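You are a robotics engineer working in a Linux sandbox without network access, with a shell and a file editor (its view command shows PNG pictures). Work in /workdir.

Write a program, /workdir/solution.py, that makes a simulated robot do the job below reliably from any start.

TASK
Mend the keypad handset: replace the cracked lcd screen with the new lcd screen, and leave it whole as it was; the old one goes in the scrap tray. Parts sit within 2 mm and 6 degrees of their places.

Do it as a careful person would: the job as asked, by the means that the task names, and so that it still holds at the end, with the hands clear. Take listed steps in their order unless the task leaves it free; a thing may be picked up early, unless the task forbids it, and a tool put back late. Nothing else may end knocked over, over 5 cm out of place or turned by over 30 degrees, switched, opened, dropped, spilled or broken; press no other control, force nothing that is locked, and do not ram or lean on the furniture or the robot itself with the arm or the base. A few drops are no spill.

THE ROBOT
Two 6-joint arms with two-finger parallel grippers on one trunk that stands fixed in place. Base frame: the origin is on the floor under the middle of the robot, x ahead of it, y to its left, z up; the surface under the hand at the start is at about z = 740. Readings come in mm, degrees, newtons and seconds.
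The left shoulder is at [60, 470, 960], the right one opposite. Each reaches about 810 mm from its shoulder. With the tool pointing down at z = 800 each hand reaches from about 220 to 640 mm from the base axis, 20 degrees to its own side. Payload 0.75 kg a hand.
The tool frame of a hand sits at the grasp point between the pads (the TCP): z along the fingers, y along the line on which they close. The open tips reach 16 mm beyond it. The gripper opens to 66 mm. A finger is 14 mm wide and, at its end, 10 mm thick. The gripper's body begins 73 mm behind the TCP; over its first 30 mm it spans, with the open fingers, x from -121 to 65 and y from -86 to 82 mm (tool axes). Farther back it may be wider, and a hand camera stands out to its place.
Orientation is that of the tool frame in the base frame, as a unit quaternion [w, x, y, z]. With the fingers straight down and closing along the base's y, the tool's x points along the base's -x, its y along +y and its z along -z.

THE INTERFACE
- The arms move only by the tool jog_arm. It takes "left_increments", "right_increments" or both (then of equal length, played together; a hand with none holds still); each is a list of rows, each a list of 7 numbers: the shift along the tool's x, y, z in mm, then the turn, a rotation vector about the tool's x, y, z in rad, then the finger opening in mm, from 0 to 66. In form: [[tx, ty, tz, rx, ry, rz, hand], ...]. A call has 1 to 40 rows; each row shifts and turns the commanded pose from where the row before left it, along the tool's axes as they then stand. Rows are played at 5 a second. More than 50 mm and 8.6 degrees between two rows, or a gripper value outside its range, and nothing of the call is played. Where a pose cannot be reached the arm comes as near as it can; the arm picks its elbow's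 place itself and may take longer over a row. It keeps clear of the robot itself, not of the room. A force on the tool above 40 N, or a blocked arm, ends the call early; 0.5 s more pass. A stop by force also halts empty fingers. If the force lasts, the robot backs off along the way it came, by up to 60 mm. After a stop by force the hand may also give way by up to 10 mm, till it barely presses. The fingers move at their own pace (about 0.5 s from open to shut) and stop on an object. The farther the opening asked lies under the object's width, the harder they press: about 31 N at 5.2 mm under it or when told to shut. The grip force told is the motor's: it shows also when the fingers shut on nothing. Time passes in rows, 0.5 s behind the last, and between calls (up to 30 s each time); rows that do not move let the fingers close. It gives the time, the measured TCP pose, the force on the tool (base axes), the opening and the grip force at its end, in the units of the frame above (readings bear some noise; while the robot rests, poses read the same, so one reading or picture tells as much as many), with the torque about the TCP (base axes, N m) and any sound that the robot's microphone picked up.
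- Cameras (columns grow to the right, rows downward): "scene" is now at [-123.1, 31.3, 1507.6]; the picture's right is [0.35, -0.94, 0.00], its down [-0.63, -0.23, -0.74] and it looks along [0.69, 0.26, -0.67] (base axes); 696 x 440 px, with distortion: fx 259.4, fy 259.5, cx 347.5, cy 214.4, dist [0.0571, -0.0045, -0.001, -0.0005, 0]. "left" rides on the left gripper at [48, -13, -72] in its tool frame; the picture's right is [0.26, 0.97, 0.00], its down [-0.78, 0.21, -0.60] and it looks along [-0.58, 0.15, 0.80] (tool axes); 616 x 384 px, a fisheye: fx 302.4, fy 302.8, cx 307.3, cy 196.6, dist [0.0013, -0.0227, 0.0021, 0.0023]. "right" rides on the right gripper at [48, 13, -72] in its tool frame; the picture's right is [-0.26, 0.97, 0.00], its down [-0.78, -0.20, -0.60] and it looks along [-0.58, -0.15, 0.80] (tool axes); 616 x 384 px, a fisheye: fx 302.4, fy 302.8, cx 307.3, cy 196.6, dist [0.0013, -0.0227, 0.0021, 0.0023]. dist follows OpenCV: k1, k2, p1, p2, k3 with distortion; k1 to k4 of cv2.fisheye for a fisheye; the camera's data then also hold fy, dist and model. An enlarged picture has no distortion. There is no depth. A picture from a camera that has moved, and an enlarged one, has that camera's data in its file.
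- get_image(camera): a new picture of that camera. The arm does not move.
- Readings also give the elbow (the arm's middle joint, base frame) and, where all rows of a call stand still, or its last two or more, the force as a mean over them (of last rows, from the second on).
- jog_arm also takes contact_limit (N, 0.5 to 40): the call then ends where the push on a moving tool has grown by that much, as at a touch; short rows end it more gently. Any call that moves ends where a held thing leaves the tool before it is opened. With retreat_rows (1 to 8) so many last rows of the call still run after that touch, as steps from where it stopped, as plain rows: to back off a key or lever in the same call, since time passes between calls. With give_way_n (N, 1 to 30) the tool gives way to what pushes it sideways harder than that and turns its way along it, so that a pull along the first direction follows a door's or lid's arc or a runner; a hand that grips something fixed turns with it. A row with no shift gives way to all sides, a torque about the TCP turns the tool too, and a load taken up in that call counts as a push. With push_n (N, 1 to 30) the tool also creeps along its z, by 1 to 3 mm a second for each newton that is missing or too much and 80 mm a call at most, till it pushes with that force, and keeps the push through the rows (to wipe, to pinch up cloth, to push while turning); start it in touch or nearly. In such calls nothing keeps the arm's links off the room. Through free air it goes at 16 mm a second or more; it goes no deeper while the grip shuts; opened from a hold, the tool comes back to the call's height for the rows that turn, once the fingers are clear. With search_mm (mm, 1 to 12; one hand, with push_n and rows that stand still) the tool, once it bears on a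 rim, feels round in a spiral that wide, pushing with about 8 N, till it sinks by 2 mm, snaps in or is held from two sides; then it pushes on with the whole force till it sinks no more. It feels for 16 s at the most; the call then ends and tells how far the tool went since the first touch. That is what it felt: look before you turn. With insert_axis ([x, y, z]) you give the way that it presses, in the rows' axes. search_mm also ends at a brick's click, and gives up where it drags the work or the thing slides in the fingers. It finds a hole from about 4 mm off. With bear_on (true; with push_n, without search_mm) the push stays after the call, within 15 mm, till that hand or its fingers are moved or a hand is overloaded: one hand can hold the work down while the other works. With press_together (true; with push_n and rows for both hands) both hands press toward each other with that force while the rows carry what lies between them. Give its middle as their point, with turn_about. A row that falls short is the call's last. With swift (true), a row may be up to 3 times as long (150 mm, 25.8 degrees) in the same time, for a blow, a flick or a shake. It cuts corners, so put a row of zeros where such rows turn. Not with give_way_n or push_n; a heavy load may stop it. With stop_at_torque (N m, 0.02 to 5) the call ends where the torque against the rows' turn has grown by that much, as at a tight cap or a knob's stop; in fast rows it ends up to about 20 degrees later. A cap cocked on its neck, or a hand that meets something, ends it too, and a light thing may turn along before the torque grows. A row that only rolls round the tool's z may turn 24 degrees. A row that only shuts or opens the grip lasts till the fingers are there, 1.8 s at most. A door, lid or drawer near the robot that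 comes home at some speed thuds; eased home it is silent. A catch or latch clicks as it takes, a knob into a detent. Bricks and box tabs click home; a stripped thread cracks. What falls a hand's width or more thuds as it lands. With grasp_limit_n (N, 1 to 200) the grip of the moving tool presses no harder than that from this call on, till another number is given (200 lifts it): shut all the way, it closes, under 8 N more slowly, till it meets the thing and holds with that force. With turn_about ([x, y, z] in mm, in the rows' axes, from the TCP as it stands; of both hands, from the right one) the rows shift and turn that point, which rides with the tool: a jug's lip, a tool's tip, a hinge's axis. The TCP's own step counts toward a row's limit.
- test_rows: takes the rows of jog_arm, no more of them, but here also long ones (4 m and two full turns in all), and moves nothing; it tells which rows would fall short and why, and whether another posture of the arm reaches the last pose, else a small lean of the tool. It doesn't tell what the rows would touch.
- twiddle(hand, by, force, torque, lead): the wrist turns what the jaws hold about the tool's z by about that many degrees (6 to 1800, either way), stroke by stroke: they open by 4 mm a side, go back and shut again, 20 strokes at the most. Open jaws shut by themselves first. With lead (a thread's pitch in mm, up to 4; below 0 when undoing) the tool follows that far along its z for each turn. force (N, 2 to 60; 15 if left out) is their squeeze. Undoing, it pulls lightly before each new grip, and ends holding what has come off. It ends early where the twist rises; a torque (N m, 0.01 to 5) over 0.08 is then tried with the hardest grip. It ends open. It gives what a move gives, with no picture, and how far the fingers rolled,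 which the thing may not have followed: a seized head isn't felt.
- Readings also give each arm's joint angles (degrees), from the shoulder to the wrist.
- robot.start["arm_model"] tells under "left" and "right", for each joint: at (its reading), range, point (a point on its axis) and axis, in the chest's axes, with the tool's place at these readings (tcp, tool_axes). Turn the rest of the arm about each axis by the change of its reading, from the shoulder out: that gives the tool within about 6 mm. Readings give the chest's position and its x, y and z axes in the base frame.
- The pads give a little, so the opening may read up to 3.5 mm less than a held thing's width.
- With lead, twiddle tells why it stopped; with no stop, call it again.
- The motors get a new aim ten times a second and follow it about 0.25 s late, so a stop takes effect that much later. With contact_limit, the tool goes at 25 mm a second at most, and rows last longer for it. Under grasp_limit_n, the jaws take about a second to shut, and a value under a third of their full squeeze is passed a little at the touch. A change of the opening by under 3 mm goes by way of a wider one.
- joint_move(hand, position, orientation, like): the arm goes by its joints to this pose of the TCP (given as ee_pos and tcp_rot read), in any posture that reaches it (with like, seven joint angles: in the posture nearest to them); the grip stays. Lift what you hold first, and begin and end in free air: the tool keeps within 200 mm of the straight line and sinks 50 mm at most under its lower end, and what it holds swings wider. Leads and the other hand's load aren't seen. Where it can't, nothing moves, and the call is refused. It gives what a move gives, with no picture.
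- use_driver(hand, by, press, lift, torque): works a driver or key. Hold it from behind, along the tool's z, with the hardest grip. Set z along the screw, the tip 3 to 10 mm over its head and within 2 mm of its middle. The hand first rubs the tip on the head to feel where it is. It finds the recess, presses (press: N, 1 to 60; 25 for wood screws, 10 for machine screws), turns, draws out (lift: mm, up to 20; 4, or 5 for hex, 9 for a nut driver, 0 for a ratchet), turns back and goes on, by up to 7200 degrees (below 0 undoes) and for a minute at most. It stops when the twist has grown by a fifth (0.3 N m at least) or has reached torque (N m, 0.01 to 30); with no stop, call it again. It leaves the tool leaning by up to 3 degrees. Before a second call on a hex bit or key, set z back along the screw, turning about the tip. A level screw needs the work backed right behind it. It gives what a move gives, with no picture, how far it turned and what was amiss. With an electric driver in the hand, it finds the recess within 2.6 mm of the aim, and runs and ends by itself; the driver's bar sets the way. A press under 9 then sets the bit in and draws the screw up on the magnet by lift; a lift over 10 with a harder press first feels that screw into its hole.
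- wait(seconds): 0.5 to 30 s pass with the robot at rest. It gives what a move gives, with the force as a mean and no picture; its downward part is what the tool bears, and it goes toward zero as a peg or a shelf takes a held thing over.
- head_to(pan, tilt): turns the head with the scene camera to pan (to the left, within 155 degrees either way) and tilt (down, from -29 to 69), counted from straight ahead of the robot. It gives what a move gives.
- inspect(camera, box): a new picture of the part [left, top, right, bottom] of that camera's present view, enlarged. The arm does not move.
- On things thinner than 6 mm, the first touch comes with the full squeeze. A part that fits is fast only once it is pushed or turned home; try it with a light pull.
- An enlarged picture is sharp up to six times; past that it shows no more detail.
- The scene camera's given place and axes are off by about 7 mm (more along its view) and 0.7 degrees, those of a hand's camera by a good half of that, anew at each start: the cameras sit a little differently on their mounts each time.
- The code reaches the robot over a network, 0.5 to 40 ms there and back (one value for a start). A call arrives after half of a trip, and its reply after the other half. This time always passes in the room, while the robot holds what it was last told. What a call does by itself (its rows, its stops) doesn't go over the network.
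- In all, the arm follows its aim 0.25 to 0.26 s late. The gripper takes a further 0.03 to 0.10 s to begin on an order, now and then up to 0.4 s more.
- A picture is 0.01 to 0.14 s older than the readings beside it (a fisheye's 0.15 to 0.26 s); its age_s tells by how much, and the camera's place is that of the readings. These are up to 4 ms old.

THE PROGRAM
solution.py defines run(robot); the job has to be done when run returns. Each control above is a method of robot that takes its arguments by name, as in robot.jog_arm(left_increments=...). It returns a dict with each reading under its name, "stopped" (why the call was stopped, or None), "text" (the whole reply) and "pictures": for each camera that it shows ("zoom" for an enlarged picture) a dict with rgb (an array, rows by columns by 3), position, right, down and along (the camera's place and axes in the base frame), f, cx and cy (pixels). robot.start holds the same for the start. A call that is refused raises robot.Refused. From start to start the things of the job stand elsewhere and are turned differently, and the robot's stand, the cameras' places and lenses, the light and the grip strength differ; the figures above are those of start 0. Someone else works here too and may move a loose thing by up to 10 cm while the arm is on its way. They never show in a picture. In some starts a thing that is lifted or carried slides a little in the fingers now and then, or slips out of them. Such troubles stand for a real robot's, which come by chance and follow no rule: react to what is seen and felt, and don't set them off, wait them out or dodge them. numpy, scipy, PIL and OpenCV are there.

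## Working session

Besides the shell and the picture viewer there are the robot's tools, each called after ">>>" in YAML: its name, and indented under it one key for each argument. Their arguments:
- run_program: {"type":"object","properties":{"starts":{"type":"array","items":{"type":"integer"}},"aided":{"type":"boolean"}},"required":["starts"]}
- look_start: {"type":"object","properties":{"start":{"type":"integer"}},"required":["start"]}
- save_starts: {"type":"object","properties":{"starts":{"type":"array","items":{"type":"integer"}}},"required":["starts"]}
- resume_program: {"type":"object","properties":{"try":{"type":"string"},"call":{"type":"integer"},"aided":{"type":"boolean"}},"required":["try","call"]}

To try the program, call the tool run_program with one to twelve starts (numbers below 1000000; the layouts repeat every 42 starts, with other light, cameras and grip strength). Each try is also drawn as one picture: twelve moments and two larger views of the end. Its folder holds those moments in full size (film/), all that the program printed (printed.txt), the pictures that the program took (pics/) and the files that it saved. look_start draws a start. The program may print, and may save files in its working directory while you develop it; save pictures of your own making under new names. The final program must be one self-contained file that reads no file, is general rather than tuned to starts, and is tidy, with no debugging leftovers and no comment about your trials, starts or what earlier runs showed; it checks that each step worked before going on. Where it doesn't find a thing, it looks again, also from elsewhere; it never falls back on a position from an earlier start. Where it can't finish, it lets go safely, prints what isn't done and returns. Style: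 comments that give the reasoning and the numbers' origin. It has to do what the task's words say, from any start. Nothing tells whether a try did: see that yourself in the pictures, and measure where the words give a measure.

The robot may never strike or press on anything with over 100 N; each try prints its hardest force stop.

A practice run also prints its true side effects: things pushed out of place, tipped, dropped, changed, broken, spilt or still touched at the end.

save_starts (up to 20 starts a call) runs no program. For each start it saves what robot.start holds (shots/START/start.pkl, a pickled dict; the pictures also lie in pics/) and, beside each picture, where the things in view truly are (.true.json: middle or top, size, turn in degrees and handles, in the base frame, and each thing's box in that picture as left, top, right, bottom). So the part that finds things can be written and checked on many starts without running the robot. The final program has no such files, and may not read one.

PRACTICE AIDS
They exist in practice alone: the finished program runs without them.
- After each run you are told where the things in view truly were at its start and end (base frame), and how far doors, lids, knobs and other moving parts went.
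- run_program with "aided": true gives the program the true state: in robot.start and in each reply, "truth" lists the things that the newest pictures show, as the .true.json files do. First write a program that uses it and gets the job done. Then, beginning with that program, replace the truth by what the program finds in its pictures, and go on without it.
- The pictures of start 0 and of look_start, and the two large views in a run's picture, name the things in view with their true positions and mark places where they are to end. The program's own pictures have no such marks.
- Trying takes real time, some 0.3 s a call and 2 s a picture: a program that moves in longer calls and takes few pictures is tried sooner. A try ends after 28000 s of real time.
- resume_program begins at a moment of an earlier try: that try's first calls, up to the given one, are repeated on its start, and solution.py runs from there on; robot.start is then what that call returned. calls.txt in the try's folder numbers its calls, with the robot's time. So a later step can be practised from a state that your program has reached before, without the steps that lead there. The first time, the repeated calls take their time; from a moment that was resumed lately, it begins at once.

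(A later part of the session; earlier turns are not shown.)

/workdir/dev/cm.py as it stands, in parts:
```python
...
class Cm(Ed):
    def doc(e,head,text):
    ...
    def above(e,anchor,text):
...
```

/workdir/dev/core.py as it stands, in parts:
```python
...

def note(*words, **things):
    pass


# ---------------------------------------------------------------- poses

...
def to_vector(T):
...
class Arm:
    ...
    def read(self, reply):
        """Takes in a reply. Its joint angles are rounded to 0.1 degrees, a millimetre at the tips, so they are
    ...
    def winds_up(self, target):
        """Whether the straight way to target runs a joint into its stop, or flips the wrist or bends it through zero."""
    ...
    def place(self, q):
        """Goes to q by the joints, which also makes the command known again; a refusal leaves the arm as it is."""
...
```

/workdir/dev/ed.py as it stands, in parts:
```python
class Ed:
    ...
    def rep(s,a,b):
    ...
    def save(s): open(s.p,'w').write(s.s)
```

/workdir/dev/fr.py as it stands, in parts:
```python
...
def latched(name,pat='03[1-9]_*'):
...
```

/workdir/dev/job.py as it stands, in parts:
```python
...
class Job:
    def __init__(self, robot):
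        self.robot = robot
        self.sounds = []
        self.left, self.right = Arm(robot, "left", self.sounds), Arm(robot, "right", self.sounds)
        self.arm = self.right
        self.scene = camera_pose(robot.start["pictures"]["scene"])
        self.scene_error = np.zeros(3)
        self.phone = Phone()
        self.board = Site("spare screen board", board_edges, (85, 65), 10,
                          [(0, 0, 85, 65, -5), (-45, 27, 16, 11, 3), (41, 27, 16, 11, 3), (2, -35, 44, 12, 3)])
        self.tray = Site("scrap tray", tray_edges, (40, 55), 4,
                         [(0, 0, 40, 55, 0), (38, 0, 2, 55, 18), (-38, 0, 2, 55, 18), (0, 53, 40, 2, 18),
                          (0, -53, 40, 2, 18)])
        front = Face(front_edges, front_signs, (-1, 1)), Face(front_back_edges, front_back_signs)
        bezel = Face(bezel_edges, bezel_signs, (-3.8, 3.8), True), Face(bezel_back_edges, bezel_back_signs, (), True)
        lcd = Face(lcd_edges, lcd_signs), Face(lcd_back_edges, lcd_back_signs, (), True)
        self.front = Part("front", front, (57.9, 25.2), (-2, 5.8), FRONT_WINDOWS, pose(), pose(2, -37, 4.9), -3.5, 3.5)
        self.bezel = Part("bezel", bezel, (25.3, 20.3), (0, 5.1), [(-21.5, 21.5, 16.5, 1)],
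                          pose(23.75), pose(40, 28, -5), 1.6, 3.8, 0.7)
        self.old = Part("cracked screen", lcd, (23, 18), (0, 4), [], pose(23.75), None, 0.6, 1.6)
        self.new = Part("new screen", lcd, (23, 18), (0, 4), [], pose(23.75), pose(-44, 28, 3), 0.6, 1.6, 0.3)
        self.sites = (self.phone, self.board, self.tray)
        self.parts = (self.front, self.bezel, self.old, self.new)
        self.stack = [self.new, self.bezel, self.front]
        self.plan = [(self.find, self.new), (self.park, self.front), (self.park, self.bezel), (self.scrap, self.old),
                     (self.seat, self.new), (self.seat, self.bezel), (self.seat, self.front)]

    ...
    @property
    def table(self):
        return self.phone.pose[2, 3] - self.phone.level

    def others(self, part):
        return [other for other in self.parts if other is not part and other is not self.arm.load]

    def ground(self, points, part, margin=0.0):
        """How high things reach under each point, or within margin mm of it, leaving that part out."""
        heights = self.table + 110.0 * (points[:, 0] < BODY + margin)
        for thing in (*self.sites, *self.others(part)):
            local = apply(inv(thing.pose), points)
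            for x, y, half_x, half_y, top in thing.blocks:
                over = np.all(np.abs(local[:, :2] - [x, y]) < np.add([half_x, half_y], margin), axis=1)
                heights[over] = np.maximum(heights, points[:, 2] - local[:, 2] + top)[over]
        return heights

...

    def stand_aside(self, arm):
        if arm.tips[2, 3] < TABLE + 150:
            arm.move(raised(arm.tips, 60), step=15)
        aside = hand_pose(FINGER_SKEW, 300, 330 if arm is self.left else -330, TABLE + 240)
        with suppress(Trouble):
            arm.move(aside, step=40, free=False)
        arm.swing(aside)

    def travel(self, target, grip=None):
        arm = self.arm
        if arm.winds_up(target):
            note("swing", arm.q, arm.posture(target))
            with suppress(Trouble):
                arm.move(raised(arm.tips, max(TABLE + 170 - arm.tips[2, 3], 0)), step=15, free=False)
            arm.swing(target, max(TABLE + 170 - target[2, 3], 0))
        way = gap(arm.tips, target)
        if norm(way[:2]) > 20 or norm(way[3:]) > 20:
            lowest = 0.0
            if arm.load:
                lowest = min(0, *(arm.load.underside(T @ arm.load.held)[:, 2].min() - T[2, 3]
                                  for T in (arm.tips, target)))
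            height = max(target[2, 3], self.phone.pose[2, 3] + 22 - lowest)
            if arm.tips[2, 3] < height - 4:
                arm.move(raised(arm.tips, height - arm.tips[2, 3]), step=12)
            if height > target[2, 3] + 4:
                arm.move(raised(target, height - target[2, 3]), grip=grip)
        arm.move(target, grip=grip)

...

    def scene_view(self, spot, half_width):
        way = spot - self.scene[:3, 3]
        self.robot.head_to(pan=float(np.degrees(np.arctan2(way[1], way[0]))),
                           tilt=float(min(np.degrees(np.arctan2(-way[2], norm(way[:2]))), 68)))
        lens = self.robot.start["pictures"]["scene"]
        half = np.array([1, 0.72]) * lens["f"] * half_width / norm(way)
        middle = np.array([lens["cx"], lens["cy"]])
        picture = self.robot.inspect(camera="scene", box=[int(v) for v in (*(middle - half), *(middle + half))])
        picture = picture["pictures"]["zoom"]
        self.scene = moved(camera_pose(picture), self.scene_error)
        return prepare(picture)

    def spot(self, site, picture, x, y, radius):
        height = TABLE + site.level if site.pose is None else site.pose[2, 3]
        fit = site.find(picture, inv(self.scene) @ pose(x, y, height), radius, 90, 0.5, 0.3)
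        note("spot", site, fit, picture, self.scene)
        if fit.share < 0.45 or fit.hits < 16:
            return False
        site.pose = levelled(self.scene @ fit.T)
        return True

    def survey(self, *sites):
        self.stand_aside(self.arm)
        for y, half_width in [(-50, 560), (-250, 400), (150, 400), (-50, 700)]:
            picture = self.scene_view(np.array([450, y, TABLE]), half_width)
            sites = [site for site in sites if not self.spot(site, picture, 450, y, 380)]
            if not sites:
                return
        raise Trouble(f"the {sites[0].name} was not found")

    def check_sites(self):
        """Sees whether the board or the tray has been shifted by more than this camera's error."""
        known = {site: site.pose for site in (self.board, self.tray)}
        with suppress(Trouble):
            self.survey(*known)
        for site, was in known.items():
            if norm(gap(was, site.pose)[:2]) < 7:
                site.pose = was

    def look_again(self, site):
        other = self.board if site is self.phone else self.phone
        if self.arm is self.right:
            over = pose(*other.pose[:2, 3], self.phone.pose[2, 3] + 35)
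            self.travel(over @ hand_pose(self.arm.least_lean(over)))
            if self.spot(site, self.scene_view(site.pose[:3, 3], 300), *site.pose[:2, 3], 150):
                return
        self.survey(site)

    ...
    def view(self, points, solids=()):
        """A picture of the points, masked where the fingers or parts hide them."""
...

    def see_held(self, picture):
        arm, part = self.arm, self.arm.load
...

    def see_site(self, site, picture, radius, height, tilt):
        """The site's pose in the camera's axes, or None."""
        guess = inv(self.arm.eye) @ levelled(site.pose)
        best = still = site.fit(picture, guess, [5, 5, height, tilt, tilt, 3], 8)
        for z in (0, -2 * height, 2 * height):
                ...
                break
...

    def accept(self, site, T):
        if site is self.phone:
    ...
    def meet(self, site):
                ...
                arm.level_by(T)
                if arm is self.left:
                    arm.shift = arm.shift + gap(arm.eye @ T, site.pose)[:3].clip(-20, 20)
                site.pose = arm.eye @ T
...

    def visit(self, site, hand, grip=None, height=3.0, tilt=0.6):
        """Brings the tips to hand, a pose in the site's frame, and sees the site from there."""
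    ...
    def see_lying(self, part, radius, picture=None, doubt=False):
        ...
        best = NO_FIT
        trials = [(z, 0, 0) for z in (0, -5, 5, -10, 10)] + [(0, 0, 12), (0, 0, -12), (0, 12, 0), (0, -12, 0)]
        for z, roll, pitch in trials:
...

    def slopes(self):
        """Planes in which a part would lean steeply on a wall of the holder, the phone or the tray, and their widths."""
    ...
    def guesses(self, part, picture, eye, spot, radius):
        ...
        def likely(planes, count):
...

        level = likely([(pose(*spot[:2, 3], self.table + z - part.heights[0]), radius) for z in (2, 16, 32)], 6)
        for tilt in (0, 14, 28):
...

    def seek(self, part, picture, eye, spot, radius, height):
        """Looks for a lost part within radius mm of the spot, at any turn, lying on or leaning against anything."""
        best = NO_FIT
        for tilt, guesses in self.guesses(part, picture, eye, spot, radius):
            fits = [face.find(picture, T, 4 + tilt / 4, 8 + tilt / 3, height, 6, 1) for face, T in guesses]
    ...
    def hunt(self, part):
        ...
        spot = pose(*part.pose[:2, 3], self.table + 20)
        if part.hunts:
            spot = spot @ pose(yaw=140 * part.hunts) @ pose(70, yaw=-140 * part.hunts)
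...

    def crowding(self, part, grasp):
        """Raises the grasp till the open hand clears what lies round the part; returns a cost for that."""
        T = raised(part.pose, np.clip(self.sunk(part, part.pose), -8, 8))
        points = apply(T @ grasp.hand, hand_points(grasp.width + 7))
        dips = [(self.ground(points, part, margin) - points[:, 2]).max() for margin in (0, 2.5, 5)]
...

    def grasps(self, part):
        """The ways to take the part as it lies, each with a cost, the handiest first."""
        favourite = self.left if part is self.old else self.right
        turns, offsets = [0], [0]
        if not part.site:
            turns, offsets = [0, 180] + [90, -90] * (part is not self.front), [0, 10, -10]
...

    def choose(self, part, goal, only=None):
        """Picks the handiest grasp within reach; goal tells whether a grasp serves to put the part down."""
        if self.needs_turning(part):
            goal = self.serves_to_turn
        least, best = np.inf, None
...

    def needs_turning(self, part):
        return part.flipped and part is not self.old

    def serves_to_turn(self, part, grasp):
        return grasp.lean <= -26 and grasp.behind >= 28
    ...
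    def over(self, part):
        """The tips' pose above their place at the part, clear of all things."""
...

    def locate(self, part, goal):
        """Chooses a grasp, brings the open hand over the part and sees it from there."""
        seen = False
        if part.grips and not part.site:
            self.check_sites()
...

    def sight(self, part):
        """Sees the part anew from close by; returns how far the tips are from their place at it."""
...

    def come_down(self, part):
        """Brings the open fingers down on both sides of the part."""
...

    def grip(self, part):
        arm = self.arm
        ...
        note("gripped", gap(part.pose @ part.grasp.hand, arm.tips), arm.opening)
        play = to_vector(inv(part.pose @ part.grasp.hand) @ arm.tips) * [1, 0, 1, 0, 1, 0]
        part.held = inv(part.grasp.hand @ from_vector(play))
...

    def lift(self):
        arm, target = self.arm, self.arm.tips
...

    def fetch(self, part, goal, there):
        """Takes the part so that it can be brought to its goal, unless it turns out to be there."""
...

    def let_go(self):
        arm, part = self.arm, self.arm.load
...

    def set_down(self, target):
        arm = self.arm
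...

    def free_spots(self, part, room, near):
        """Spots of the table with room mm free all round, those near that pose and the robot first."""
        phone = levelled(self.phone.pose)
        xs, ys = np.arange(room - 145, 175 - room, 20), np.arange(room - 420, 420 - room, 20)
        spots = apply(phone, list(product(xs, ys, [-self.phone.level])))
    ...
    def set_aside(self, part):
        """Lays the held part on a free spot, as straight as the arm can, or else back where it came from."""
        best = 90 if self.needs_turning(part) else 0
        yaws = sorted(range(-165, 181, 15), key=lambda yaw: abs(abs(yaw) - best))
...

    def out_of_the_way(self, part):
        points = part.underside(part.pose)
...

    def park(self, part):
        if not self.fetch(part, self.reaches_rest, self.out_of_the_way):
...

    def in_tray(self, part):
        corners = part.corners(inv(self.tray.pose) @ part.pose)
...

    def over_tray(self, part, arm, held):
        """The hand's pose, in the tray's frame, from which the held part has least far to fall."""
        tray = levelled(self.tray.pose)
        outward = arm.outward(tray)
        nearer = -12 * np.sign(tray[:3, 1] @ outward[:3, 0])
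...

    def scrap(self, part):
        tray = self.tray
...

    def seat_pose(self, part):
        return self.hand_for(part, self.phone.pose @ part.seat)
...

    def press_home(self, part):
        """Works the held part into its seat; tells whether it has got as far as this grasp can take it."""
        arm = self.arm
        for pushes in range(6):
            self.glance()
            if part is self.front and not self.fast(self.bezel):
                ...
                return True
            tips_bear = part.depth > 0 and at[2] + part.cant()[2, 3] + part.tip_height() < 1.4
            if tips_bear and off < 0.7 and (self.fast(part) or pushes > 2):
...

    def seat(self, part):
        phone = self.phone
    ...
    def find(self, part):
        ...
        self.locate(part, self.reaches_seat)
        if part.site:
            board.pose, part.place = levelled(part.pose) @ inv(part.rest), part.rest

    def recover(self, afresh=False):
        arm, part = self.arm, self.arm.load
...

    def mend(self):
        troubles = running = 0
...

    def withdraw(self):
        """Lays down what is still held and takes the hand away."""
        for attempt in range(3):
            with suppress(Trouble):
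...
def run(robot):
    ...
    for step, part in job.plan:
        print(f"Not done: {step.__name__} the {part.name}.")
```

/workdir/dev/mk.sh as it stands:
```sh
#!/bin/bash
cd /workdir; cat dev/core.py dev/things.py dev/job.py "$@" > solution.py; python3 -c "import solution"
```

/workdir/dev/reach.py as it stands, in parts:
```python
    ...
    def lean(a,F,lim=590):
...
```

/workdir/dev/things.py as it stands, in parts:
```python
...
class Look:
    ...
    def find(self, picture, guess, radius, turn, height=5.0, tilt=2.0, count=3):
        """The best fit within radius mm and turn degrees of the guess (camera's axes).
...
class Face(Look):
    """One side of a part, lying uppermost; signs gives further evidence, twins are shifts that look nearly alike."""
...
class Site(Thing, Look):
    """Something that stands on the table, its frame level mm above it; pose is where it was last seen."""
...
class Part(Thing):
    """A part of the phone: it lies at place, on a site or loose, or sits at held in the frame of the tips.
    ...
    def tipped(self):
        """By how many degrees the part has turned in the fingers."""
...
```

```bash
cd /workdir/dev; cat things.py; cat ed.py; cat hook.py
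```

```text
# ---------------------------------------------------------------- the things

# The sizes below are measured on the things themselves; only their places come from the pictures. Each frame lies in
# the middle of its thing with z up. The phone's has x toward the display and z = 0 under the screen, and a part's
# frame has the same axes and the same height while the part sits in the phone. An edge model is a function of the
# eye's place in that frame, since some edges show from one side only.

TABLE = 740.0  # the height that the robot's description gives; a first guess, till the phone has been seen
BODY = 180.0  # how far ahead of the robot's axis its trunk reaches, with a little room
FRONT_WINDOWS = [(-48.6, -8.3, 18.45, 4), (4.65, 45.05, 16.5, 4)]  # for keys and display: x0, x1, half width, underside


def outline(eye, x, y, top, colour, corner, piece):
    """The top edges of an upright box that stand against the background, with no wall showing under them."""
    return rectangle(-x, x, -y, y, top, colour, corner, piece, facing(eye, -x, x, -y, y)[1])


def holder_edges(eye):
    """The top of the blue holder."""
    return rectangle(-80.3, 80.3, -42, 42, -15.4, BLUE, 3, 8)


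def body_edges(eye):
    """The open phone's long sides against the holder, and the keypad's edge against the green circuit board."""
    return np.vstack([rectangle(-56, 56, -23.6, 23.6, -0.7, -BLUE, 9, 8, "lr"),
                      rectangle(-50, -6.15, -20, 20, 1.4, -GREEN, 3, 4, "f")])


def board_edges(eye):
    """The top of the spare screen board's blue plate."""
    return rectangle(-85, 85, -64.9, 64.9, -5, BLUE, 12, 8)


def tray_edges(eye):
    """The yellow tray's outline: its rim on the sides that face away, its foot on those that face the eye."""
    shown, hidden = facing(eye, -67, 67, -82, 82)
    return np.vstack([rectangle(-40, 40, -55, 55, 18, YELLOW, 10, 8, hidden),
                      rectangle(-35.5, 35.5, -50.5, 50.5, -4, YELLOW, 10, 8, shown)])


def front_edges(eye):
    """The red front from above. From close by, the inner walls of its windows blur the edges across from the eye."""
    edges = [outline(eye, 57.9, 25.2, 5.8, RED, 12, 6)]
    for x0, x1, y, _ in FRONT_WINDOWS:
        sides = "rfln" if norm(eye) > 150 else facing(eye, x0, x1, -y, y)[0]
        edges.append(rectangle(x0, x1, -y, y, 5.8, -RED, 1, 4, sides))
    return np.vstack(edges)


def front_stripes(picture, T, z):
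    """At how many places the brightness changes beside the windows: the face is plain there, the back has rails."""
    plate = np.array(list(product(np.linspace(-45, 45, 16), (-20.7, -19.4, 19.4, 20.7), [z])))
    return int((np.abs(contrasts(picture, T, plate, plate * [1, 1.08, 1], BRIGHT)) > 0.12).sum())


def front_signs(picture, T):
    """Evidence that the front lies face up: sharp windows in a plain face."""
    windows = [rectangle(x0, x1, -y, y, 5.8, -RED, 1, 10) for x0, x1, y, _ in FRONT_WINDOWS]
    return count_edges(picture, T, np.vstack(windows)) - front_stripes(picture, T, 5.8)


def front_back_signs(picture, T):
    return front_stripes(picture, T, 2.0) // 2


def front_back_edges(eye):
    """The front upside down, where its walls stand up round the windows."""
    foot = rectangle(-57.2, 57.2, -24.9, 24.9, -2, RED, 12, 6, facing(eye, -57.2, 57.2, -24.9, 24.9)[0])
    windows = [rectangle(x0, x1, -y, y, -2, -RED, 1, 4) for x0, x1, y, _ in FRONT_WINDOWS]
    return np.vstack([outline(eye, 57.2, 24.9, 6.4, RED, 12, 4), foot, *windows])


def bezel_edges(eye):
    """The bezel's top, a frame 3.8 mm wide. It is bare metal and may show brighter or darker than the ground."""
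    return np.vstack([outline(eye, 25.3, 20.3, 5.1, ANY, 2, 4), rectangle(-21.5, 21.5, -16.5, 16.5, 5.1, ANY, 2, 4)])


def bezel_signs(picture, T):
    """Evidence that the fit lies on the bezel's top and not on a wall or shadow beside it.

    The walls have to show where they should, and the frame has to be of one colour along and across."""
    shown = facing(inv(T)[:3, 3], -25.3, 25.3, -20.3, 20.3)[0]
    opposite = ["lnrf"["rfln".index(side)] for side in shown]
    walls = np.vstack([rectangle(-25.3, 25.3, -20.3, 20.3, z, ANY, 2, 4, shown) for z in (0.3, 5.1)]
                      + [rectangle(-24.5, 24.5, -19.5, 19.5, 0.3, ANY, 5, 4, opposite)])
    ring = rectangle(-23.4, 23.4, -18.4, 18.4, 5.1, ANY, 0, 0.5)[:330, :3]
    spots = pixels(picture, apply(T, ring * [[[0.957, 0.946, 1]], [[1.043, 1.054, 1]]]))
    colours = np.log(sample(picture["colours"], spots).reshape(2, -1, 3, 3).mean(axis=2) + 12)
    clear = sample(picture["clear"], spots)[:, 1::3] > 0.5
    along = (np.abs(np.diff(colours, axis=1)).mean(axis=2) > 0.15) & clear[:, 1:] & clear[:, :-1]
    across = (np.abs(colours[0] - colours[1]).mean(axis=1) > 0.2) & clear.all(axis=0)
    return count_edges(picture, T, walls) - int(along.sum() + across.sum() / 2)


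def bezel_inner_walls(eye):
    """The walls of an upturned bezel whose insides show, at a slant of 1 in 4 or more."""
    inward = (19.5 + eye[1], 24.5 - eye[0], 19.5 - eye[1], 24.5 + eye[0])
    return [side for side, way in zip("rfln", inward) if way >= min(0.25 * eye[2], max(inward))]


def bezel_back_edges(eye):
    """The bezel upside down: its window below, and the thin rims and shaded insides of its walls."""
    walls = bezel_inner_walls(eye)
    return np.vstack([rectangle(-21.5, 21.5, -16.5, 16.5, 0.5, ANY, 2, 4),
                      rectangle(-25.3, 25.3, -20.3, 20.3, 5.1, BRIGHT, 2, 4, [s for s in "rfln" if s not in walls]),
                      rectangle(-24.5, 24.5, -19.5, 19.5, 5.1, -BRIGHT, 2, 4, walls),
                      rectangle(-24.5, 24.5, -19.5, 19.5, 1.0, BRIGHT, 2, 4, walls)])


def bezel_back_signs(picture, T):
    """Evidence that the bezel lies upside down: the inner walls are darker than flange and rim."""
    wall = rectangle(-24.5, 24.5, -19.5, 19.5, 3.0, ANY, 3, 2, bezel_inner_walls(inv(T)[:3, 3]))[:, :3]
    flange_and_rim = np.vstack([wall * [0.94, 0.925, 0.33], wall * [1.016, 1.02, 1.7]])
    shaded = contrasts(picture, T, flange_and_rim, np.vstack([wall, wall]), BRIGHT) > 0.15
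    return int(shaded.sum() / 8 - (~shaded).sum())


def lcd_edges(eye):
    """A screen from above: its white case, its dark glass and the orange strip at the end toward the keys."""
    return np.vstack([outline(eye, 23, 18, 4, BRIGHT, 4, 4),
                      rectangle(-18.1, 21.9, -16.5, 16.5, 4, -BRIGHT, 1, 4),
                      rectangle(-23, -19, -12, 12, 4, ORANGE, 0.7, 4, "rfl")])


def lcd_signs(picture, T):
    """Evidence that the screen lies this way round: the strip is more orange than the case beside it."""
    strip = np.array(list(product((-22, -21, -20), (-9, 9), [4])))
    orange = contrasts(picture, T, strip, strip * [1, 15 / 9, 1], ORANGE) > 0.15
    return int(orange.sum() - 2 * (~orange).sum())


def lcd_back_edges(eye):
    """A screen upside down, a plain white rectangle."""
    return rectangle(-23, 23, -18, 18, 4, BLUE + BRIGHT, 1, 3)


def lcd_back_signs(picture, T):
    """Evidence against a screen's back: a rim much brighter than the middle belongs to something else."""
    rim = rectangle(-22.2, 22.2, -17.2, 17.2, 4, ANY, 1, 3)[:, :3]
    return -int((contrasts(picture, T, rim, rim * [0.7, 0.7, 1], BRIGHT) > 0.3).sum())


class Look:
    """What something looks like: its edges as a function of the eye's place, searched for in steps of step mm."""

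    def __init__(self, edges, step):
        self.edges, self.step = edges, step

    def model(self, T):
        return self.edges(inv(T)[:3, 3])

    def fit(self, picture, guess, slack, reach=2.0):
        return fit_edges([(picture, self.model)], guess, slack, reach)

    def find(self, picture, guess, radius, turn, height=5.0, tilt=2.0, count=3):
        """The best fit within radius mm and turn degrees of the guess (camera's axes).

        height and tilt tell how far the guess may be off out of its plane."""
        poses = search(picture, guess, self.model(guess), radius, turn, self.step, count)
        slack = [2 * self.step, 2 * self.step, height, tilt, tilt, 3.0]
        return max((self.fit(picture, T, slack, 2.5 * self.step) for T in poses), key=Fit.merit)


class Face(Look):
    """One side of a part, lying uppermost; signs gives further evidence, twins are shifts that look nearly alike."""

    def __init__(self, edges, signs=None, twins=(), symmetric=False):
        super().__init__(edges, 1.0)
        self.signs, self.twins, self.symmetric = signs, twins, symmetric

    def fit(self, picture, guess, slack, reach=2.0):
        fits = [super().fit(picture, guess, slack, reach)]
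        if fits[0].share > 0.5:
            for x in self.twins:
                fits.append(super().fit(picture, fits[0].T @ pose(x), slack, 0.4 * abs(x)))
        for fit in fits:
            fit.face, fit.signs = self, self.signs(picture, fit.T) if self.signs else 0
        return max(fits, key=Fit.merit)


class Thing:
    """Something that takes up room: half its length and width, and blocks (x, y, half length, half width, top)."""

    def __init__(self, name, half, blocks):
        self.name, self.half, self.blocks = name, half, blocks

    def corners(self, T, margin=0.0):
        x, y = np.add(self.half, margin)
        return apply(T, [(x, y, 0), (x, -y, 0), (-x, y, 0), (-x, -y, 0)])


class Site(Thing, Look):
    """Something that stands on the table, its frame level mm above it; pose is where it was last seen."""

    def __init__(self, name, edges, half, level, blocks):
        Thing.__init__(self, name, half, blocks)
        Look.__init__(self, edges, 3.0)
        self.level = level
        self.pose = None


class Phone(Site):
    """The phone's body in its holder; once learnt, the signs on the keys sharpen its pose."""

    def __init__(self):
        # The blocks are the holder, the body between its clamps, and the keys.
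        super().__init__("phone holder", self.all_edges, (80, 42), 30,
                         [(0, 0, 80.3, 42, -15.4), (0, 0, 68, 24, -0.5), (-28, 0, 22, 20, 7)])
        self.closed = True
        self.signs = None

    def all_edges(self, eye):
        return np.vstack([holder_edges(eye), front_edges(eye) if self.closed else body_edges(eye)])

    def fit(self, picture, guess, slack, reach=2.0):
        """From close by, the fingers and the held part hide most of the outline, but the signs still show.

        They need 2 px a millimetre, and count once about half of their pieces are met."""
        fit = super().fit(picture, guess, slack, reach)
        if self.signs is None or picture["f"] < 2 * norm(guess[:3, 3]):
            return fit
        views = [(picture, self.model), (picture, lambda T: self.signs)]
        for start in (fit.T, guess, guess @ pose(z=1.5), guess @ pose(z=-1.5)):
            for T in search(picture, start, self.signs, 4.0, 1.0, 0.25, 2):
                fine = fit_edges(views, T, np.minimum(slack, [1, 1, 1, 0.3, 0.3, 0.5]), 0.5)
                signs = count_edges(picture, fine.T, self.signs)
                if signs > max(fit.signs, 0.45 * len(self.signs)):
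                    fit.T, fit.spread, fit.signs = fine.T, fine.spread, signs
            if fit.signs > 0.7 * len(self.signs):
                break
        return fit

    def learn_signs(self, picture, T):
        """Makes edge pieces of the white signs on the keys, from a picture in which the phone is at T."""
        xs, ys = np.arange(-48, -9, 0.1), np.arange(-17, 17, 0.1)
        grey = rectify(picture, T, xs, ys, 7.0)[0].mean(axis=2)
        # The keys stand 8 mm apart along the phone and 12.4 mm across it.
        on_key = (np.abs((xs + 32.1) % 8 - 4) < 2.7)[:, None] & (np.abs((ys + 6.2) % 12.4 - 6.2) < 4)
        white = on_key & (grey > np.percentile(grey[on_key], [30, 99]).mean())
        pieces = []
        for contour in cv2.findContours(white.astype(np.uint8), cv2.RETR_LIST, cv2.CHAIN_APPROX_NONE)[0]:
            points = np.c_[xs[contour[:, 0, 1]], ys[contour[:, 0, 0]], np.full(len(contour), 7.0)]
            pieces += [np.r_[a, b, BRIGHT] for a, b in zip(points[::16], points[8::16]) if norm(a - b) > 0.7]
        if len(pieces) < 20:
            return
        # Each piece is shifted onto the edge that measure_edges finds, so that later fits have no bias.
        edges = np.array(pieces)
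        spots, found, _ = measure_edges(picture, T, edges, 3.0)
        a, b, _ = piece_pixels(picture, T, edges)
        rays = np.c_[(spots - [picture["cx"], picture["cy"]]) / picture["f"], np.ones(len(edges))] @ T[:3, :3]
        eye = inv(T)[:3, 3]
        shift = eye + rays * ((7.0 - eye[2]) / rays[:, 2:]) - (edges[:, :3] + edges[:, 3:6]) / 2
        edges[:, [0, 1, 3, 4]] += shift[:, [0, 1, 0, 1]]
        self.signs = edges[found]


class Part(Thing):
    """A part of the phone: it lies at place, on a site or loose, or sits at held in the frame of the tips.

    faces: its looks from above and upside down. heights: its underside and top. seat, rest: its places in the phone
    and on the board. depth: how low the fingertips go beside it. rim: how far above its seat it first meets
    something. ride: how much higher it is gripped off the board, so that the tips clear the phone when it goes in."""

    def __init__(self, name, faces, half, heights, windows, seat, rest, depth, rim, ride=0.0):
        super().__init__(name, half, [(0, 0, *half, heights[1])])
        self.faces, self.face = faces, faces[0]
        self.heights, self.windows, self.seat, self.rest = heights, windows, seat, rest
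        self.depth, self.rim, self.ride = depth, rim, ride
        self.site = self.place = self.held = self.grasp = None
        self.lost = False
        self.misses = []  # the kinds of grasp that have failed since it was last held
        self.grips = self.hunts = self.turns = 0  # attempts so far, so that the next one can differ

    @property
    def pose(self):
        return self.site.pose @ self.place if self.site else self.place

    @property
    def flipped(self):
        return self.face is not self.faces[0]

    def likeliest(self, picture, fit):
        """The fit, or one of the part turned end for end or upside down if that clearly explains more.

        A part that falls so short a way seldom turns over, so face up counts a fifth more."""
        others = [face.find(picture, fit.T @ pose(z=z, yaw=yaw), 7, 4, 4, 4, 2)
                  for face in self.faces for yaw in (0, 180)[:2 - face.symmetric] for z in (0, -5, 5)]
        return max([fit] + others, key=lambda f: f.score() * (1.2 if f.face is self.faces[0] else 1) + 3 * (f is fit))

    def lies_at(self, T, site=None):
        self.site, self.place, self.lost = site, inv(site.pose) @ T if site else T, False

    def underside(self, T, inset=0.0):
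        """A grid of points on the underside of the part at T."""
        x, y = np.subtract(self.half, inset)
        return apply(T, list(product(np.linspace(-x, x, 9), np.linspace(-y, y, 5), self.heights[:1])))

    def tipped(self):
        """By how many degrees the part has turned in the fingers."""
        return norm(gap(self.grasp.hand, inv(self.held))[3:])

    def tip_height(self):
        """The height of the fingertips' lowest corner in the held part's frame."""
        return apply(inv(self.held) @ pose(pitch=FINGER_SKEW), [(x, 0, 0) for x in TIP_CORNERS])[:, 2].min()

    def cant(self):
        """The roll that the part keeps when it is put down, since levelling it would dip a fingertip.

        The tips stand about 28 mm from the middle and have to stay 1 mm above the phone's circuit board."""
        roll = to_vector(self.grasp.hand @ self.held)[3]
        room = 0.7 + np.degrees(max(self.tip_height() - 1.0, 0) / 28) if self.depth > 0 else 10
        roll -= np.clip(roll, -room, room)
        return pose(z=self.half[1] * np.sin(np.radians(abs(roll))), roll=roll)

    def well_held(self):
        """Whether the tips still reach 0.8 mm down the part's sides, and it has not tipped much."""
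        return self.tip_height() < self.heights[1] - 0.8 and self.tipped() < 8

    def solid(self, T, margin):
        """What the part hides when it is at T, give or take margin mm."""
        def window(x0, x1, y, z):
            return apply(T, [(x, side * (y - margin), z) for x in (x0 + margin, x1 - margin) for side in (-1, 1)])

        corners = np.vstack([self.corners(T @ pose(z=z), margin) for z in self.heights])
        return corners, [[window(x0, x1, y, z) for z in (under, self.heights[1])] for x0, x1, y, under in self.windows]


class Grasp:
    """A way to take a part: hand is the tips' pose in the part's frame.

    The fingers lean by lean, turn about the part's z and roll with its slope, offset mm from its middle.
    straight: the part can be seated like this. direct: this grasp gets it to its goal without a change of hold.
    cramped: things round the part leave the tips too little of it."""

    def __init__(self, arm, part, lean, turn, offset, roll):
        self.arm, self.lean, self.kind = arm, lean, (arm, turn, offset)
        self.straight = turn == 0 and abs(roll) < 3
        self.direct = self.cramped = False
        along, across = part.half[::1 if turn % 180 == 0 else -1]
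        self.width, self.behind = 2 * across, along + offset
        # A leaning fingertip dips with one corner; that corner is what has to be at depth, near the part's middle.
        dip = max(np.multiply(TIP_CORNERS, np.sin(np.radians(lean - FINGER_SKEW))))
        depth = part.depth if part.site else max(part.depth, part.heights[0] + 0.7)
        if part.site and not isinstance(part.site, Phone):
            depth += part.ride
        self.hand = pose(roll=roll, yaw=turn) @ hand_pose(lean, offset + 0.8 * dip * np.sign(lean), 0, depth + dip)

    def tip_heights(self):
        """How high the two fingertips end, in the part's frame."""
        corners = [[(x, y * self.width / 2, 0) for x in TIP_CORNERS] for y in (-1, 1)]
        return apply(self.hand @ pose(pitch=FINGER_SKEW), corners)[..., 2].min(axis=1)
class Ed:
    def __init__(s,f): s.p='/workdir/dev/'+f; s.s=open(s.p).read()
    def rep(s,a,b):
        assert s.s.count(a)>=1,a
        s.s=s.s.replace(a,b); return s
    def between(s,a,b,new):
        i=s.s.index(a); j=s.s.index(b,i); s.s=s.s[:i]+new+s.s[j:]; return s
    def save(s): open(s.p,'w').write(s.s)


# ---------------- dev only
import pickle, traceback
from PIL import Image
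np.set_printoptions(linewidth=200,formatter={'float':lambda x:'%.2f'%x})
class Log:
    def __init__(s,robot):
        s.robot=robot; s.start=robot.start; s.Refused=robot.Refused; s.log=[]
    def __getattr__(s,n):
        f=getattr(s.robot,n)
        def g(**kw):
            r=f(**kw)
            d={k:v for k,v in r.items() if k not in('pictures',)}
            s.log.append((n,kw,d))
            for l in r['text'].split('\n'):
                if l.startswith('heard') or 'stopped' in l or 'out of reach' in l: note('   >>',l)
            return r
        return g
_N={'n':0,'pic':None,'lines':[],'robot':None}
def note(*w,site=None,was=None):
    c=len(_N['robot'].log)
    if len(w)==5 and isinstance(w[2],Fit):
        what,th,fit,pic,eye=w
        if fit.T is None: fit=Fit(pose(z=100),0,0,None)
        lk=fit.face or getattr(th,'face',th)
        if pic['rgb'] is not _N['pic']:
            _N['pic']=pic['rgb']; _N['n']+=1; _N['fits']=[]
            Image.fromarray(pic['rgb']).save('k%03d.jpg'%_N['n'],quality=97)
        _N['fits'].append((what,th.name,fit.T,lk.model(fit.T)))
        pickle.dump(dict(pic={**{k:v for k,v in pic.items() if k not in('rgb','colours')},'clear':cv2.imencode('.png',np.uint8(pic['clear']))[1]},fits=_N['fits'],eye=eye,call=c),open('k%03d.pkl'%_N['n'],'wb'))
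        T=eye@fit.T if site is None else inv(site.pose)@eye@fit.T
        if was is not None: T=inv(was)@eye@fit.T
        line='%d k%d %s %s %d/%d+%d %s'%(c,_N['n'],what,th.name+('(BACK)' if hasattr(th,'faces') and lk is th.faces[1] else ''),fit.hits,fit.shown,getattr(fit,'signs',0),to_vector(T))
    else: line='%d   '%c+' '.join(str(x) for x in w)
    _N['lines'].append(line)
_rd=Arm.read; _N['st']=[]
def _read(s,r):
    _rd(s,r)
    if hasattr(s,'command'): _N['st'].append((len(_N['robot'].log),s.side,s.q.copy(),s.chain.inverse(s.command,s.q),s.chain.forward(s.q),np.r_[r[s.side+'_force'],r[s.side+'_moment']],s.sag.copy()))
Arm.read=_read
_run=run
def run(robot):
    robot=Log(robot); _N['robot']=robot
    try: _run(robot)
    except Exception:
        _N['lines'].append(traceback.format_exc()); print(traceback.format_exc()[-150:])
    finally:
        L=_N['lines']; print('calls',len(robot.log),'downs',sum(' down [' in l and 'set' not in l for l in L),'stirs',sum('stirred' in l for l in L),'lands',sum(' land ' in l for l in L),[l.replace("   TROUBLE the","")[:70] for l in L if "TROUBLE" in l and "injected" not in l][:5], "injected", sum("DROP" in l for l in L))
        pickle.dump(_N['st'],open('st.pkl','wb'))
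        open('notes.txt','w').write('\n'.join(_N['lines'])+'\n')
        pickle.dump(({k:v for k,v in robot.start.items() if k!='pictures'},robot.log),open('log.pkl','wb'))
```

```bash
cd /workdir/dev; cp job.py old/job_k.py; cp core.py old/core_k.py; cp things.py old/things_k.py
cat > /tmp/c.py <<'EOF'
import sys; sys.path.insert(0,'/workdir/dev')
from cm import Cm
e=Cm('core.py')
e.doc('    def winds_up(', 'Whether the straight way to target runs a joint into its stop, or takes the wrist through a flip.')
e.save()

e=Cm('job.py')
e.doc('class Job', '''The plan, and what is known of the things; one arm works at a time.

Each step starts from where its part was last seen, so it can be taken up again after any trouble.''')
e.above('        self.board = Site(', "The board's blocks are its plate and the posts round the places for the screen, the bezel and the front;\nthe tray's are its floor and its four walls.") if False else None
e.save()
EOF
python3 /tmp/c.py; ls /workdir; ls /workdir/start0/pics
```

```text
dev
pics
runs
shots
solution.py
start0
000_left.json
000_left.png
000_right.json
000_right.png
000_scene.json
000_scene.png
```

```bash
cd /workdir; ls runs 2>/dev/null | tail -5; ls -d */ | head; df -h /workdir | tail -1; cat dev/see.py
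```

```text
049_start133
049_start134
049_start138
049_start139
049_start140
dev/
pics/
runs/
shots/
start0/
/dev/vda        252G  7.1G   75G   9% /
# usage: see.py run cols scale k1 k2 ...   (draws the fits of kept pictures)
exec(open('/workdir/dev/off.py').read())
ims=[]
for k in sys.argv[4:]:
    raw=k.endswith('r'); k=int(k.rstrip('r'))
    d=K(sys.argv[1],k); p=d['pic']
    im=p['rgb'].copy()
    if not raw: im[cv2.morphologyEx(np.uint8(p['clear']),cv2.MORPH_GRADIENT,np.ones((2,2),np.uint8))>0]=(0,255,255)
    for what,name,T,e in ([] if raw else d['fits']):
        if not len(e): continue
        sp,ok,_=measure_edges(p,T,e,3.0); ok&=np.abs(misses(p,T,e,sp))<1
        a,b,_=piece_pixels(p,T,e)
        for u,v,o in zip(a,b,ok):
            if np.abs(np.r_[u,v]).max()<5000: cv2.line(im,tuple(np.rint((u*.8+v*.2)*8).astype(int)),tuple(np.rint((u*.2+v*.8)*8).astype(int)),(0,255,0) if o else (255,0,255),1,cv2.LINE_AA,3)
    cv2.putText(im,str(k),(5,25),0,.9,(255,255,0),2); ims.append(im)
show(ims,int(sys.argv[2]),scale=float(sys.argv[3]))
```

View /workdir/start0/pics/000_scene.png

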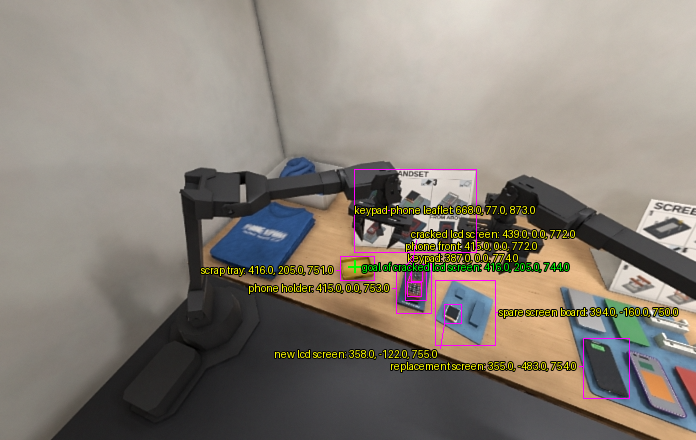

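```bash
cd /workdir; ls runs/049_start133 | head -20; ls runs/049_start133/film | head -20; grep -c . runs/049_start133/notes.txt; grep -n "site spare\|parked" runs/049_start133/notes.txt | head
```

```text
calls.txt
film
film.png
k001.jpg
k001.pkl
k002.jpg
k002.pkl
k003.jpg
k003.pkl
k004.jpg
k004.pkl
k005.jpg
k005.pkl
k006.jpg
k006.pkl
k007.jpg
k007.pkl
k008.jpg
k008.pkl
k009.jpg
00_0s.png
01_36s.png
02_78s.png
03_106s.png
04_155s.png
05_222s.png
06_317s.png
07_443s.png
08_609s.png
09_714s.png
10_839s.png
11_960s.png
384
143:218 k50 site spare screen board 26/26+0 [465.70 -179.66 751.76 -0.40 0.03 9.88]
147:225   parked [-0.14 0.43 -0.66 0.06 -0.04 0.48]
163:243 k57 site spare screen board 19/19+0 [461.62 -178.34 751.73 -0.11 0.09 10.29]
167:250   parked [-0.15 0.86 0.33 -0.05 -0.04 -0.07]
304:417 k103 site spare screen board 27/27+0 [465.33 -179.80 752.07 -0.04 0.04 9.94]
308:424   parked [-0.26 -0.80 -0.71 0.05 0.03 0.20]
```

```bash
cd /workdir/dev
cat > /tmp/c.py <<'EOF'
import sys; sys.path.insert(0,'/workdir/dev')
from cm import Cm
e=Cm('job.py')
e.doc('class Job', '''The plan, and what is known of the things; one arm works at a time.

Each step starts from where its part was last seen, so it can be taken up again after any trouble.''')
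e.above('        self.board = Site(', "The board is a plate with three raised pads, one of them under the new screen; the tray has four walls.")
e.above('        front = Face(', "A fit can lock on the wrong one of two edges 1 mm apart in the front, or 3.8 mm apart in the bezel.")
e.above('        self.front = Part(', "Front and bezel wait on the two free pads, whose edges leave room for the fingers on both sides.")
e.above('        self.stack = [', "What goes back into the phone, from the bottom up.")
e.doc('    def table(', "The table's height, as seen at the phone.")
e.doc('    def others(', "The parts that lie about, without that one.")
e.above('        heights = self.table + 110.0', "The trunk counts as a wall.")
e.doc('    def stand_aside(', "Takes that hand up and out to its own side, clear of the work and of the scene camera's view.")
e.doc('    def travel(', "Takes the tips to target, so that they and their load pass 22 mm above the phone, the highest thing.")
e.doc('    def scene_view(', "Turns the head to the spot and takes a picture that spans half_width mm to either side of it.")
e.doc('    def spot(', '''Tells whether the scene picture shows the site within radius mm of x, y, and notes its place.

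The arms may hide half of its outline, so 45 % of it are enough.''')
e.doc('    def survey(', "Finds the sites on the table: in one wide look, then to the right, to the left, and wider still.")
e.doc('    def check_sites(', "Sees whether the board or the tray has been shifted by more than this camera's error of 7 mm.")
e.doc('    def look_again(', "Finds a site that is not where it was, with the hand moved over another one, or else right away.")
e.doc('    def see_held(', '''Measures how the held part sits in the fingers, since it may have slid or tipped.

The jaws fix it sideways, so it has the least slack that way.''')
e.doc('    def see_site(', '''The site's pose in the camera's axes, or None.

Where only edges of one direction show, the fit could slide along them; the site then counts as unmoved.''')
e.doc('    def accept(', "Notes the site's place as the hand sees it. The phone lies level, so it also shows the hand's tilt.")
e.above('                if arm is self.left:\n                    arm.shift', "The right hand's readings set the frame; the left hand's are shifted to agree with them.")
e.doc('    def visit(', '''Brings the tips to hand, a pose in the site's frame, and returns a picture of the site from there.

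Someone may move the site while the arm is on its way, so this repeats till both agree within 15 mm.''')
e.above('        trials = [(z, 0, 0)', "First level at several heights, then propped up on something.")
e.doc('    def slopes(', "Planes, with their widths, in which a part would lean steeply on the holder, the phone or the tray.")
e.above('        level = likely(', "The three heights are those of the table, the holder or the board's pads, and the phone.")
e.doc('    def seek(', '''Looks for a lost part within radius mm of the spot, at any turn, lying on or leaning against anything.

A find has to rest on something and to explain nearly all of its edges, since a table is full of rectangles.''')
e.above('        if part.hunts:', "Each further hunt looks from another side.")
e.doc('    def crowding(', '''Raises the grasp till the open hand clears what lies round the part; returns a cost for that.

The tips should reach 3 mm down the part's sides; under 1.8 mm they hardly hold it.''')
e.doc('    def grasps(', '''The ways to take the part as it lies, each with a cost, the handiest first.

The cost is counted in degrees of lean. The tray stands on the left and the board on the right, which gives each
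part its arm. A kind of grasp that has just failed costs more, and the one chosen last a little less.''')
e.doc('    def choose(', '''Picks the handiest grasp within reach; goal tells whether a grasp serves to put the part down.

One that does not costs 60 more, for the part has then to be laid down and taken anew.''')
e.doc('    def needs_turning(', "Scrap may lie any way up.")
e.doc('    def serves_to_turn(', "The fingers have to lean well back, with enough of the part beyond them for it to stand on.")
e.doc('    def locate(', '''Chooses a grasp, brings the open hand over the part and sees it from there.

The fingers open only 3.5 mm a side, so that they fit beside the part in the phone.''')
e.doc('    def sight(', "Sees the part anew from close by; returns how far the tips are off: along it, across it and upward.")
e.doc('    def come_down(', '''Brings the open fingers down on both sides of the part, checking with the camera just above it and beside it.

Across the part the tips have to be right to a third of a millimetre, else the closing fingers would shove it. That
bound widens with each attempt, and faster for a loose part, which may be shoved a little.''')
e.doc('    def grip(', "Takes hold of the part, and checks by the opening that it is between the fingers.")
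e.above('        play = to_vector(', "The closing jaws centre and square the part; what is left is a shift in their plane and a turn in it.")
e.doc('    def lift(', "Draws the part straight up, slowly at first, so that its latch lets go without a jerk.")
e.doc('    def fetch(', '''Takes the part so that it can be brought to its goal; returns False if it turns out to be there.

A part that lies awkwardly is first drawn into the open, laid straight or turned over.''')
e.doc('    def let_go(', "Opens the fingers by 3 mm a side and draws them up, slowly while they are beside the part.")
e.doc('    def set_down(', "Lowers the held part by landings in free air 14 mm above target and one on it, and lets go.")
e.doc('    def free_spots(', '''Spots of the table with room mm free all round, those near that pose and the robot first.

The table is taken to be clear for 145 mm before the phone, 175 mm behind it and 420 mm to each side.''')
e.above('        best = 90 if', "A part that has to be turned over is laid crosswise, which leaves room for the hand to lean back.")
e.doc('    def out_of_the_way(', "Whether the part lies off the phone and clear of the new screen, which is as good as parked.")
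e.doc('    def park(', "Takes the part off the phone, lays it on its pad of the board and sees it there.")
e.doc('    def in_tray(', "Whether the part lies within the tray's walls and down on its floor.")
e.doc('    def over_tray(', '''The hand's pose, in the tray's frame, from which the held part has least far to fall.

The gripper's body, 61 mm ahead of the tips and 88 mm above them, has to stay clear of the phone.''')
e.doc('    def scrap(', "Lays the cracked screen in the tray and sees it there. The phone lies open now, with nothing latched.")
e.doc('    def seat_pose(', "The tips' pose that has the held part in its seat.")
e.doc('    def press_home(', '''Works the held part into its seat; tells whether it has got as far as this grasp can take it.

A part that is over its seat but still high is stirred in; one that is beside it is nudged over. It is home when the
camera shows it within a millimetre of its depth and its latch has snapped.''')
e.above('            tips_bear = ', "Screen and bezel are gripped from above the circuit board; tips that bear on it can press no deeper.")
e.doc('    def seat(', '''Puts the part into the phone, and checks after letting go that it lies in its seat and is latched.

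A part found in its seat but not latched is gripped there and pressed again.''')
e.doc('    def find(', "Finds the three sites and the new screen, and learns the errors of the right hand and the scene camera.")
e.above('        if part.site:\n            board.pose', "The new screen lies on its pad, so it shows the board's place better than the board's outline does.")
e.doc('    def recover(', "Backs the hand off upward after a trouble and notes a slipped part as lost; afresh, it goes right away.")
e.doc('    def mend(', "Works through the plan. A step that fails is taken up again, from farther back each fourth time.")
e.rep('''                    raise

    def withdraw''','''                    raise
                print(f"Trying again, because {trouble}.")

    def withdraw''')
e.doc('def run(', "Does the job; whatever happens, it ends with empty hands clear of the work and tells what is not done.")
e.rep('''        print(f"Not done: {step.__name__} the {part.name}.")''','''        print(f"Not done: {step.__name__} the {part.name}.")
    if not job.plan:
        print("Done: the new screen is in, bezel and front are latched, and the cracked screen lies in the tray.")''')
e.save()
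EOF
python3 /tmp/c.py
cat > fin.py <<'EOF'
import re,ast,sys
s=''.join(open('/workdir/dev/'+f).read() for f in('core.py','things.py','job.py'))
s=s.replace('''def note(*words, **things):
    pass


''','')
s=''.join(l for l in s.splitlines(True) if not re.match(r'\s*note\(',l))
assert 'note(' not in s
ast.parse(s)
for i,l in enumerate(s.split('\n'),1):
    if len(l)>120: print('long',i,len(l),l[:60])
open(sys.argv[1] if len(sys.argv)>1 else '/workdir/solution.py','w').write(s)
EOF
python3 fin.py /tmp/final.py; python3 -m pyflakes /tmp/final.py 2>&1 | head; python3 -m pycodestyle --version; wc /tmp/final.py
```

```text
long 1575 123         Across the part the tips have to be right to a third
long 1835 124         A part that is over its seat but still high is stirr
python3.13: No module named pyflakes
  1981  13135 100054 /tmp/final.py
python3.13: No module named pycodestyle
```

```bash
cd /workdir/dev
cat > /tmp/c.py <<'EOF'
import sys; sys.path.insert(0,'/workdir/dev')
from cm import Cm
e=Cm('job.py')
e.doc('    def come_down(', '''Brings the open fingers down on both sides of the part, checking with the camera above and beside it.

Across the part the tips have to be right to a third of a millimetre, else the closing fingers would shove it.
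That bound widens with each attempt, and faster for a loose part, which may be shoved a little.''')
e.doc('    def press_home(', '''Works the held part into its seat; tells whether it has got as far as this grasp can take it.

A part that is over its seat but still high is stirred in; one that is beside it is nudged over. It is home
when the camera shows it within a millimetre of its depth and its latch has snapped.''')
e.save()
EOF
python3 /tmp/c.py; python3 fin.py /tmp/final.py
cat > lint.py <<'EOF'
import ast,sys,collections,builtins
src=open(sys.argv[1]).read(); t=ast.parse(src)
loads=collections.Counter(); attrs=collections.Counter(); stores=set()
for n in ast.walk(t):
    if isinstance(n,ast.Name) and isinstance(n.ctx,ast.Load): loads[n.id]+=1
    if isinstance(n,ast.Attribute):
        if isinstance(n.ctx,ast.Load): attrs[n.attr]+=1
        else: stores.add(n.attr)
for a in stores:
    if not attrs[a]: print('attr never read',a)
top=set()
for n in t.body:
    if isinstance(n,(ast.Import,ast.ImportFrom)):
        for a in n.names: top.add(a.asname or a.name)
    elif isinstance(n,(ast.FunctionDef,ast.ClassDef)): top.add(n.name)
    elif isinstance(n,ast.Assign):
        for x in n.targets: top.add(x.id)
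for k in top:
    if not loads[k]: print('unused top',k)
allst={n.id for n in ast.walk(t) if isinstance(n,ast.Name) and isinstance(n.ctx,ast.Store)}|{n.arg for n in ast.walk(t) if isinstance(n,ast.arg)}|{n.name for n in ast.walk(t) if isinstance(n,(ast.FunctionDef,ast.ExceptHandler))}
for k in loads:
    if k not in top|allst and not hasattr(builtins,k): print('undefined',k)
for c in t.body:
    fs=[c] if isinstance(c,ast.FunctionDef) else [f for f in c.body if isinstance(f,ast.FunctionDef)] if isinstance(c,ast.ClassDef) else []
    for f in fs:
        if isinstance(c,ast.ClassDef) and not attrs[f.name] and not f.name.startswith('__'): print('unused method',c.name,f.name)
        L={n.id for n in ast.walk(f) if isinstance(n,ast.Name) and isinstance(n.ctx,ast.Load)}
        S={n.id for n in ast.walk(f) if isinstance(n,ast.Name) and isinstance(n.ctx,ast.Store)}
        A={n.arg for n in ast.walk(f) if isinstance(n,ast.arg)}|{n.name for n in ast.walk(f) if isinstance(n,(ast.ExceptHandler,ast.FunctionDef)) and n.name and n is not f}
        for k in (S|A)-L-{'_','self'}: print('unused local',f.name,k)
        for k in L-S-A-top:
            if not hasattr(builtins,k): print('undefined local',f.name,k)
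EOF
python3 lint.py /tmp/final.py; ./mk.sh dev/hook.py 2>&1 || true; cd /workdir; dev/mk.sh dev/hook.py
```

```text
unused top run
unused local calibrate T
unused local holder_edges eye
unused local body_edges eye
unused local board_edges eye
unused local lcd_back_edges eye
unused local serves_to_turn part
```

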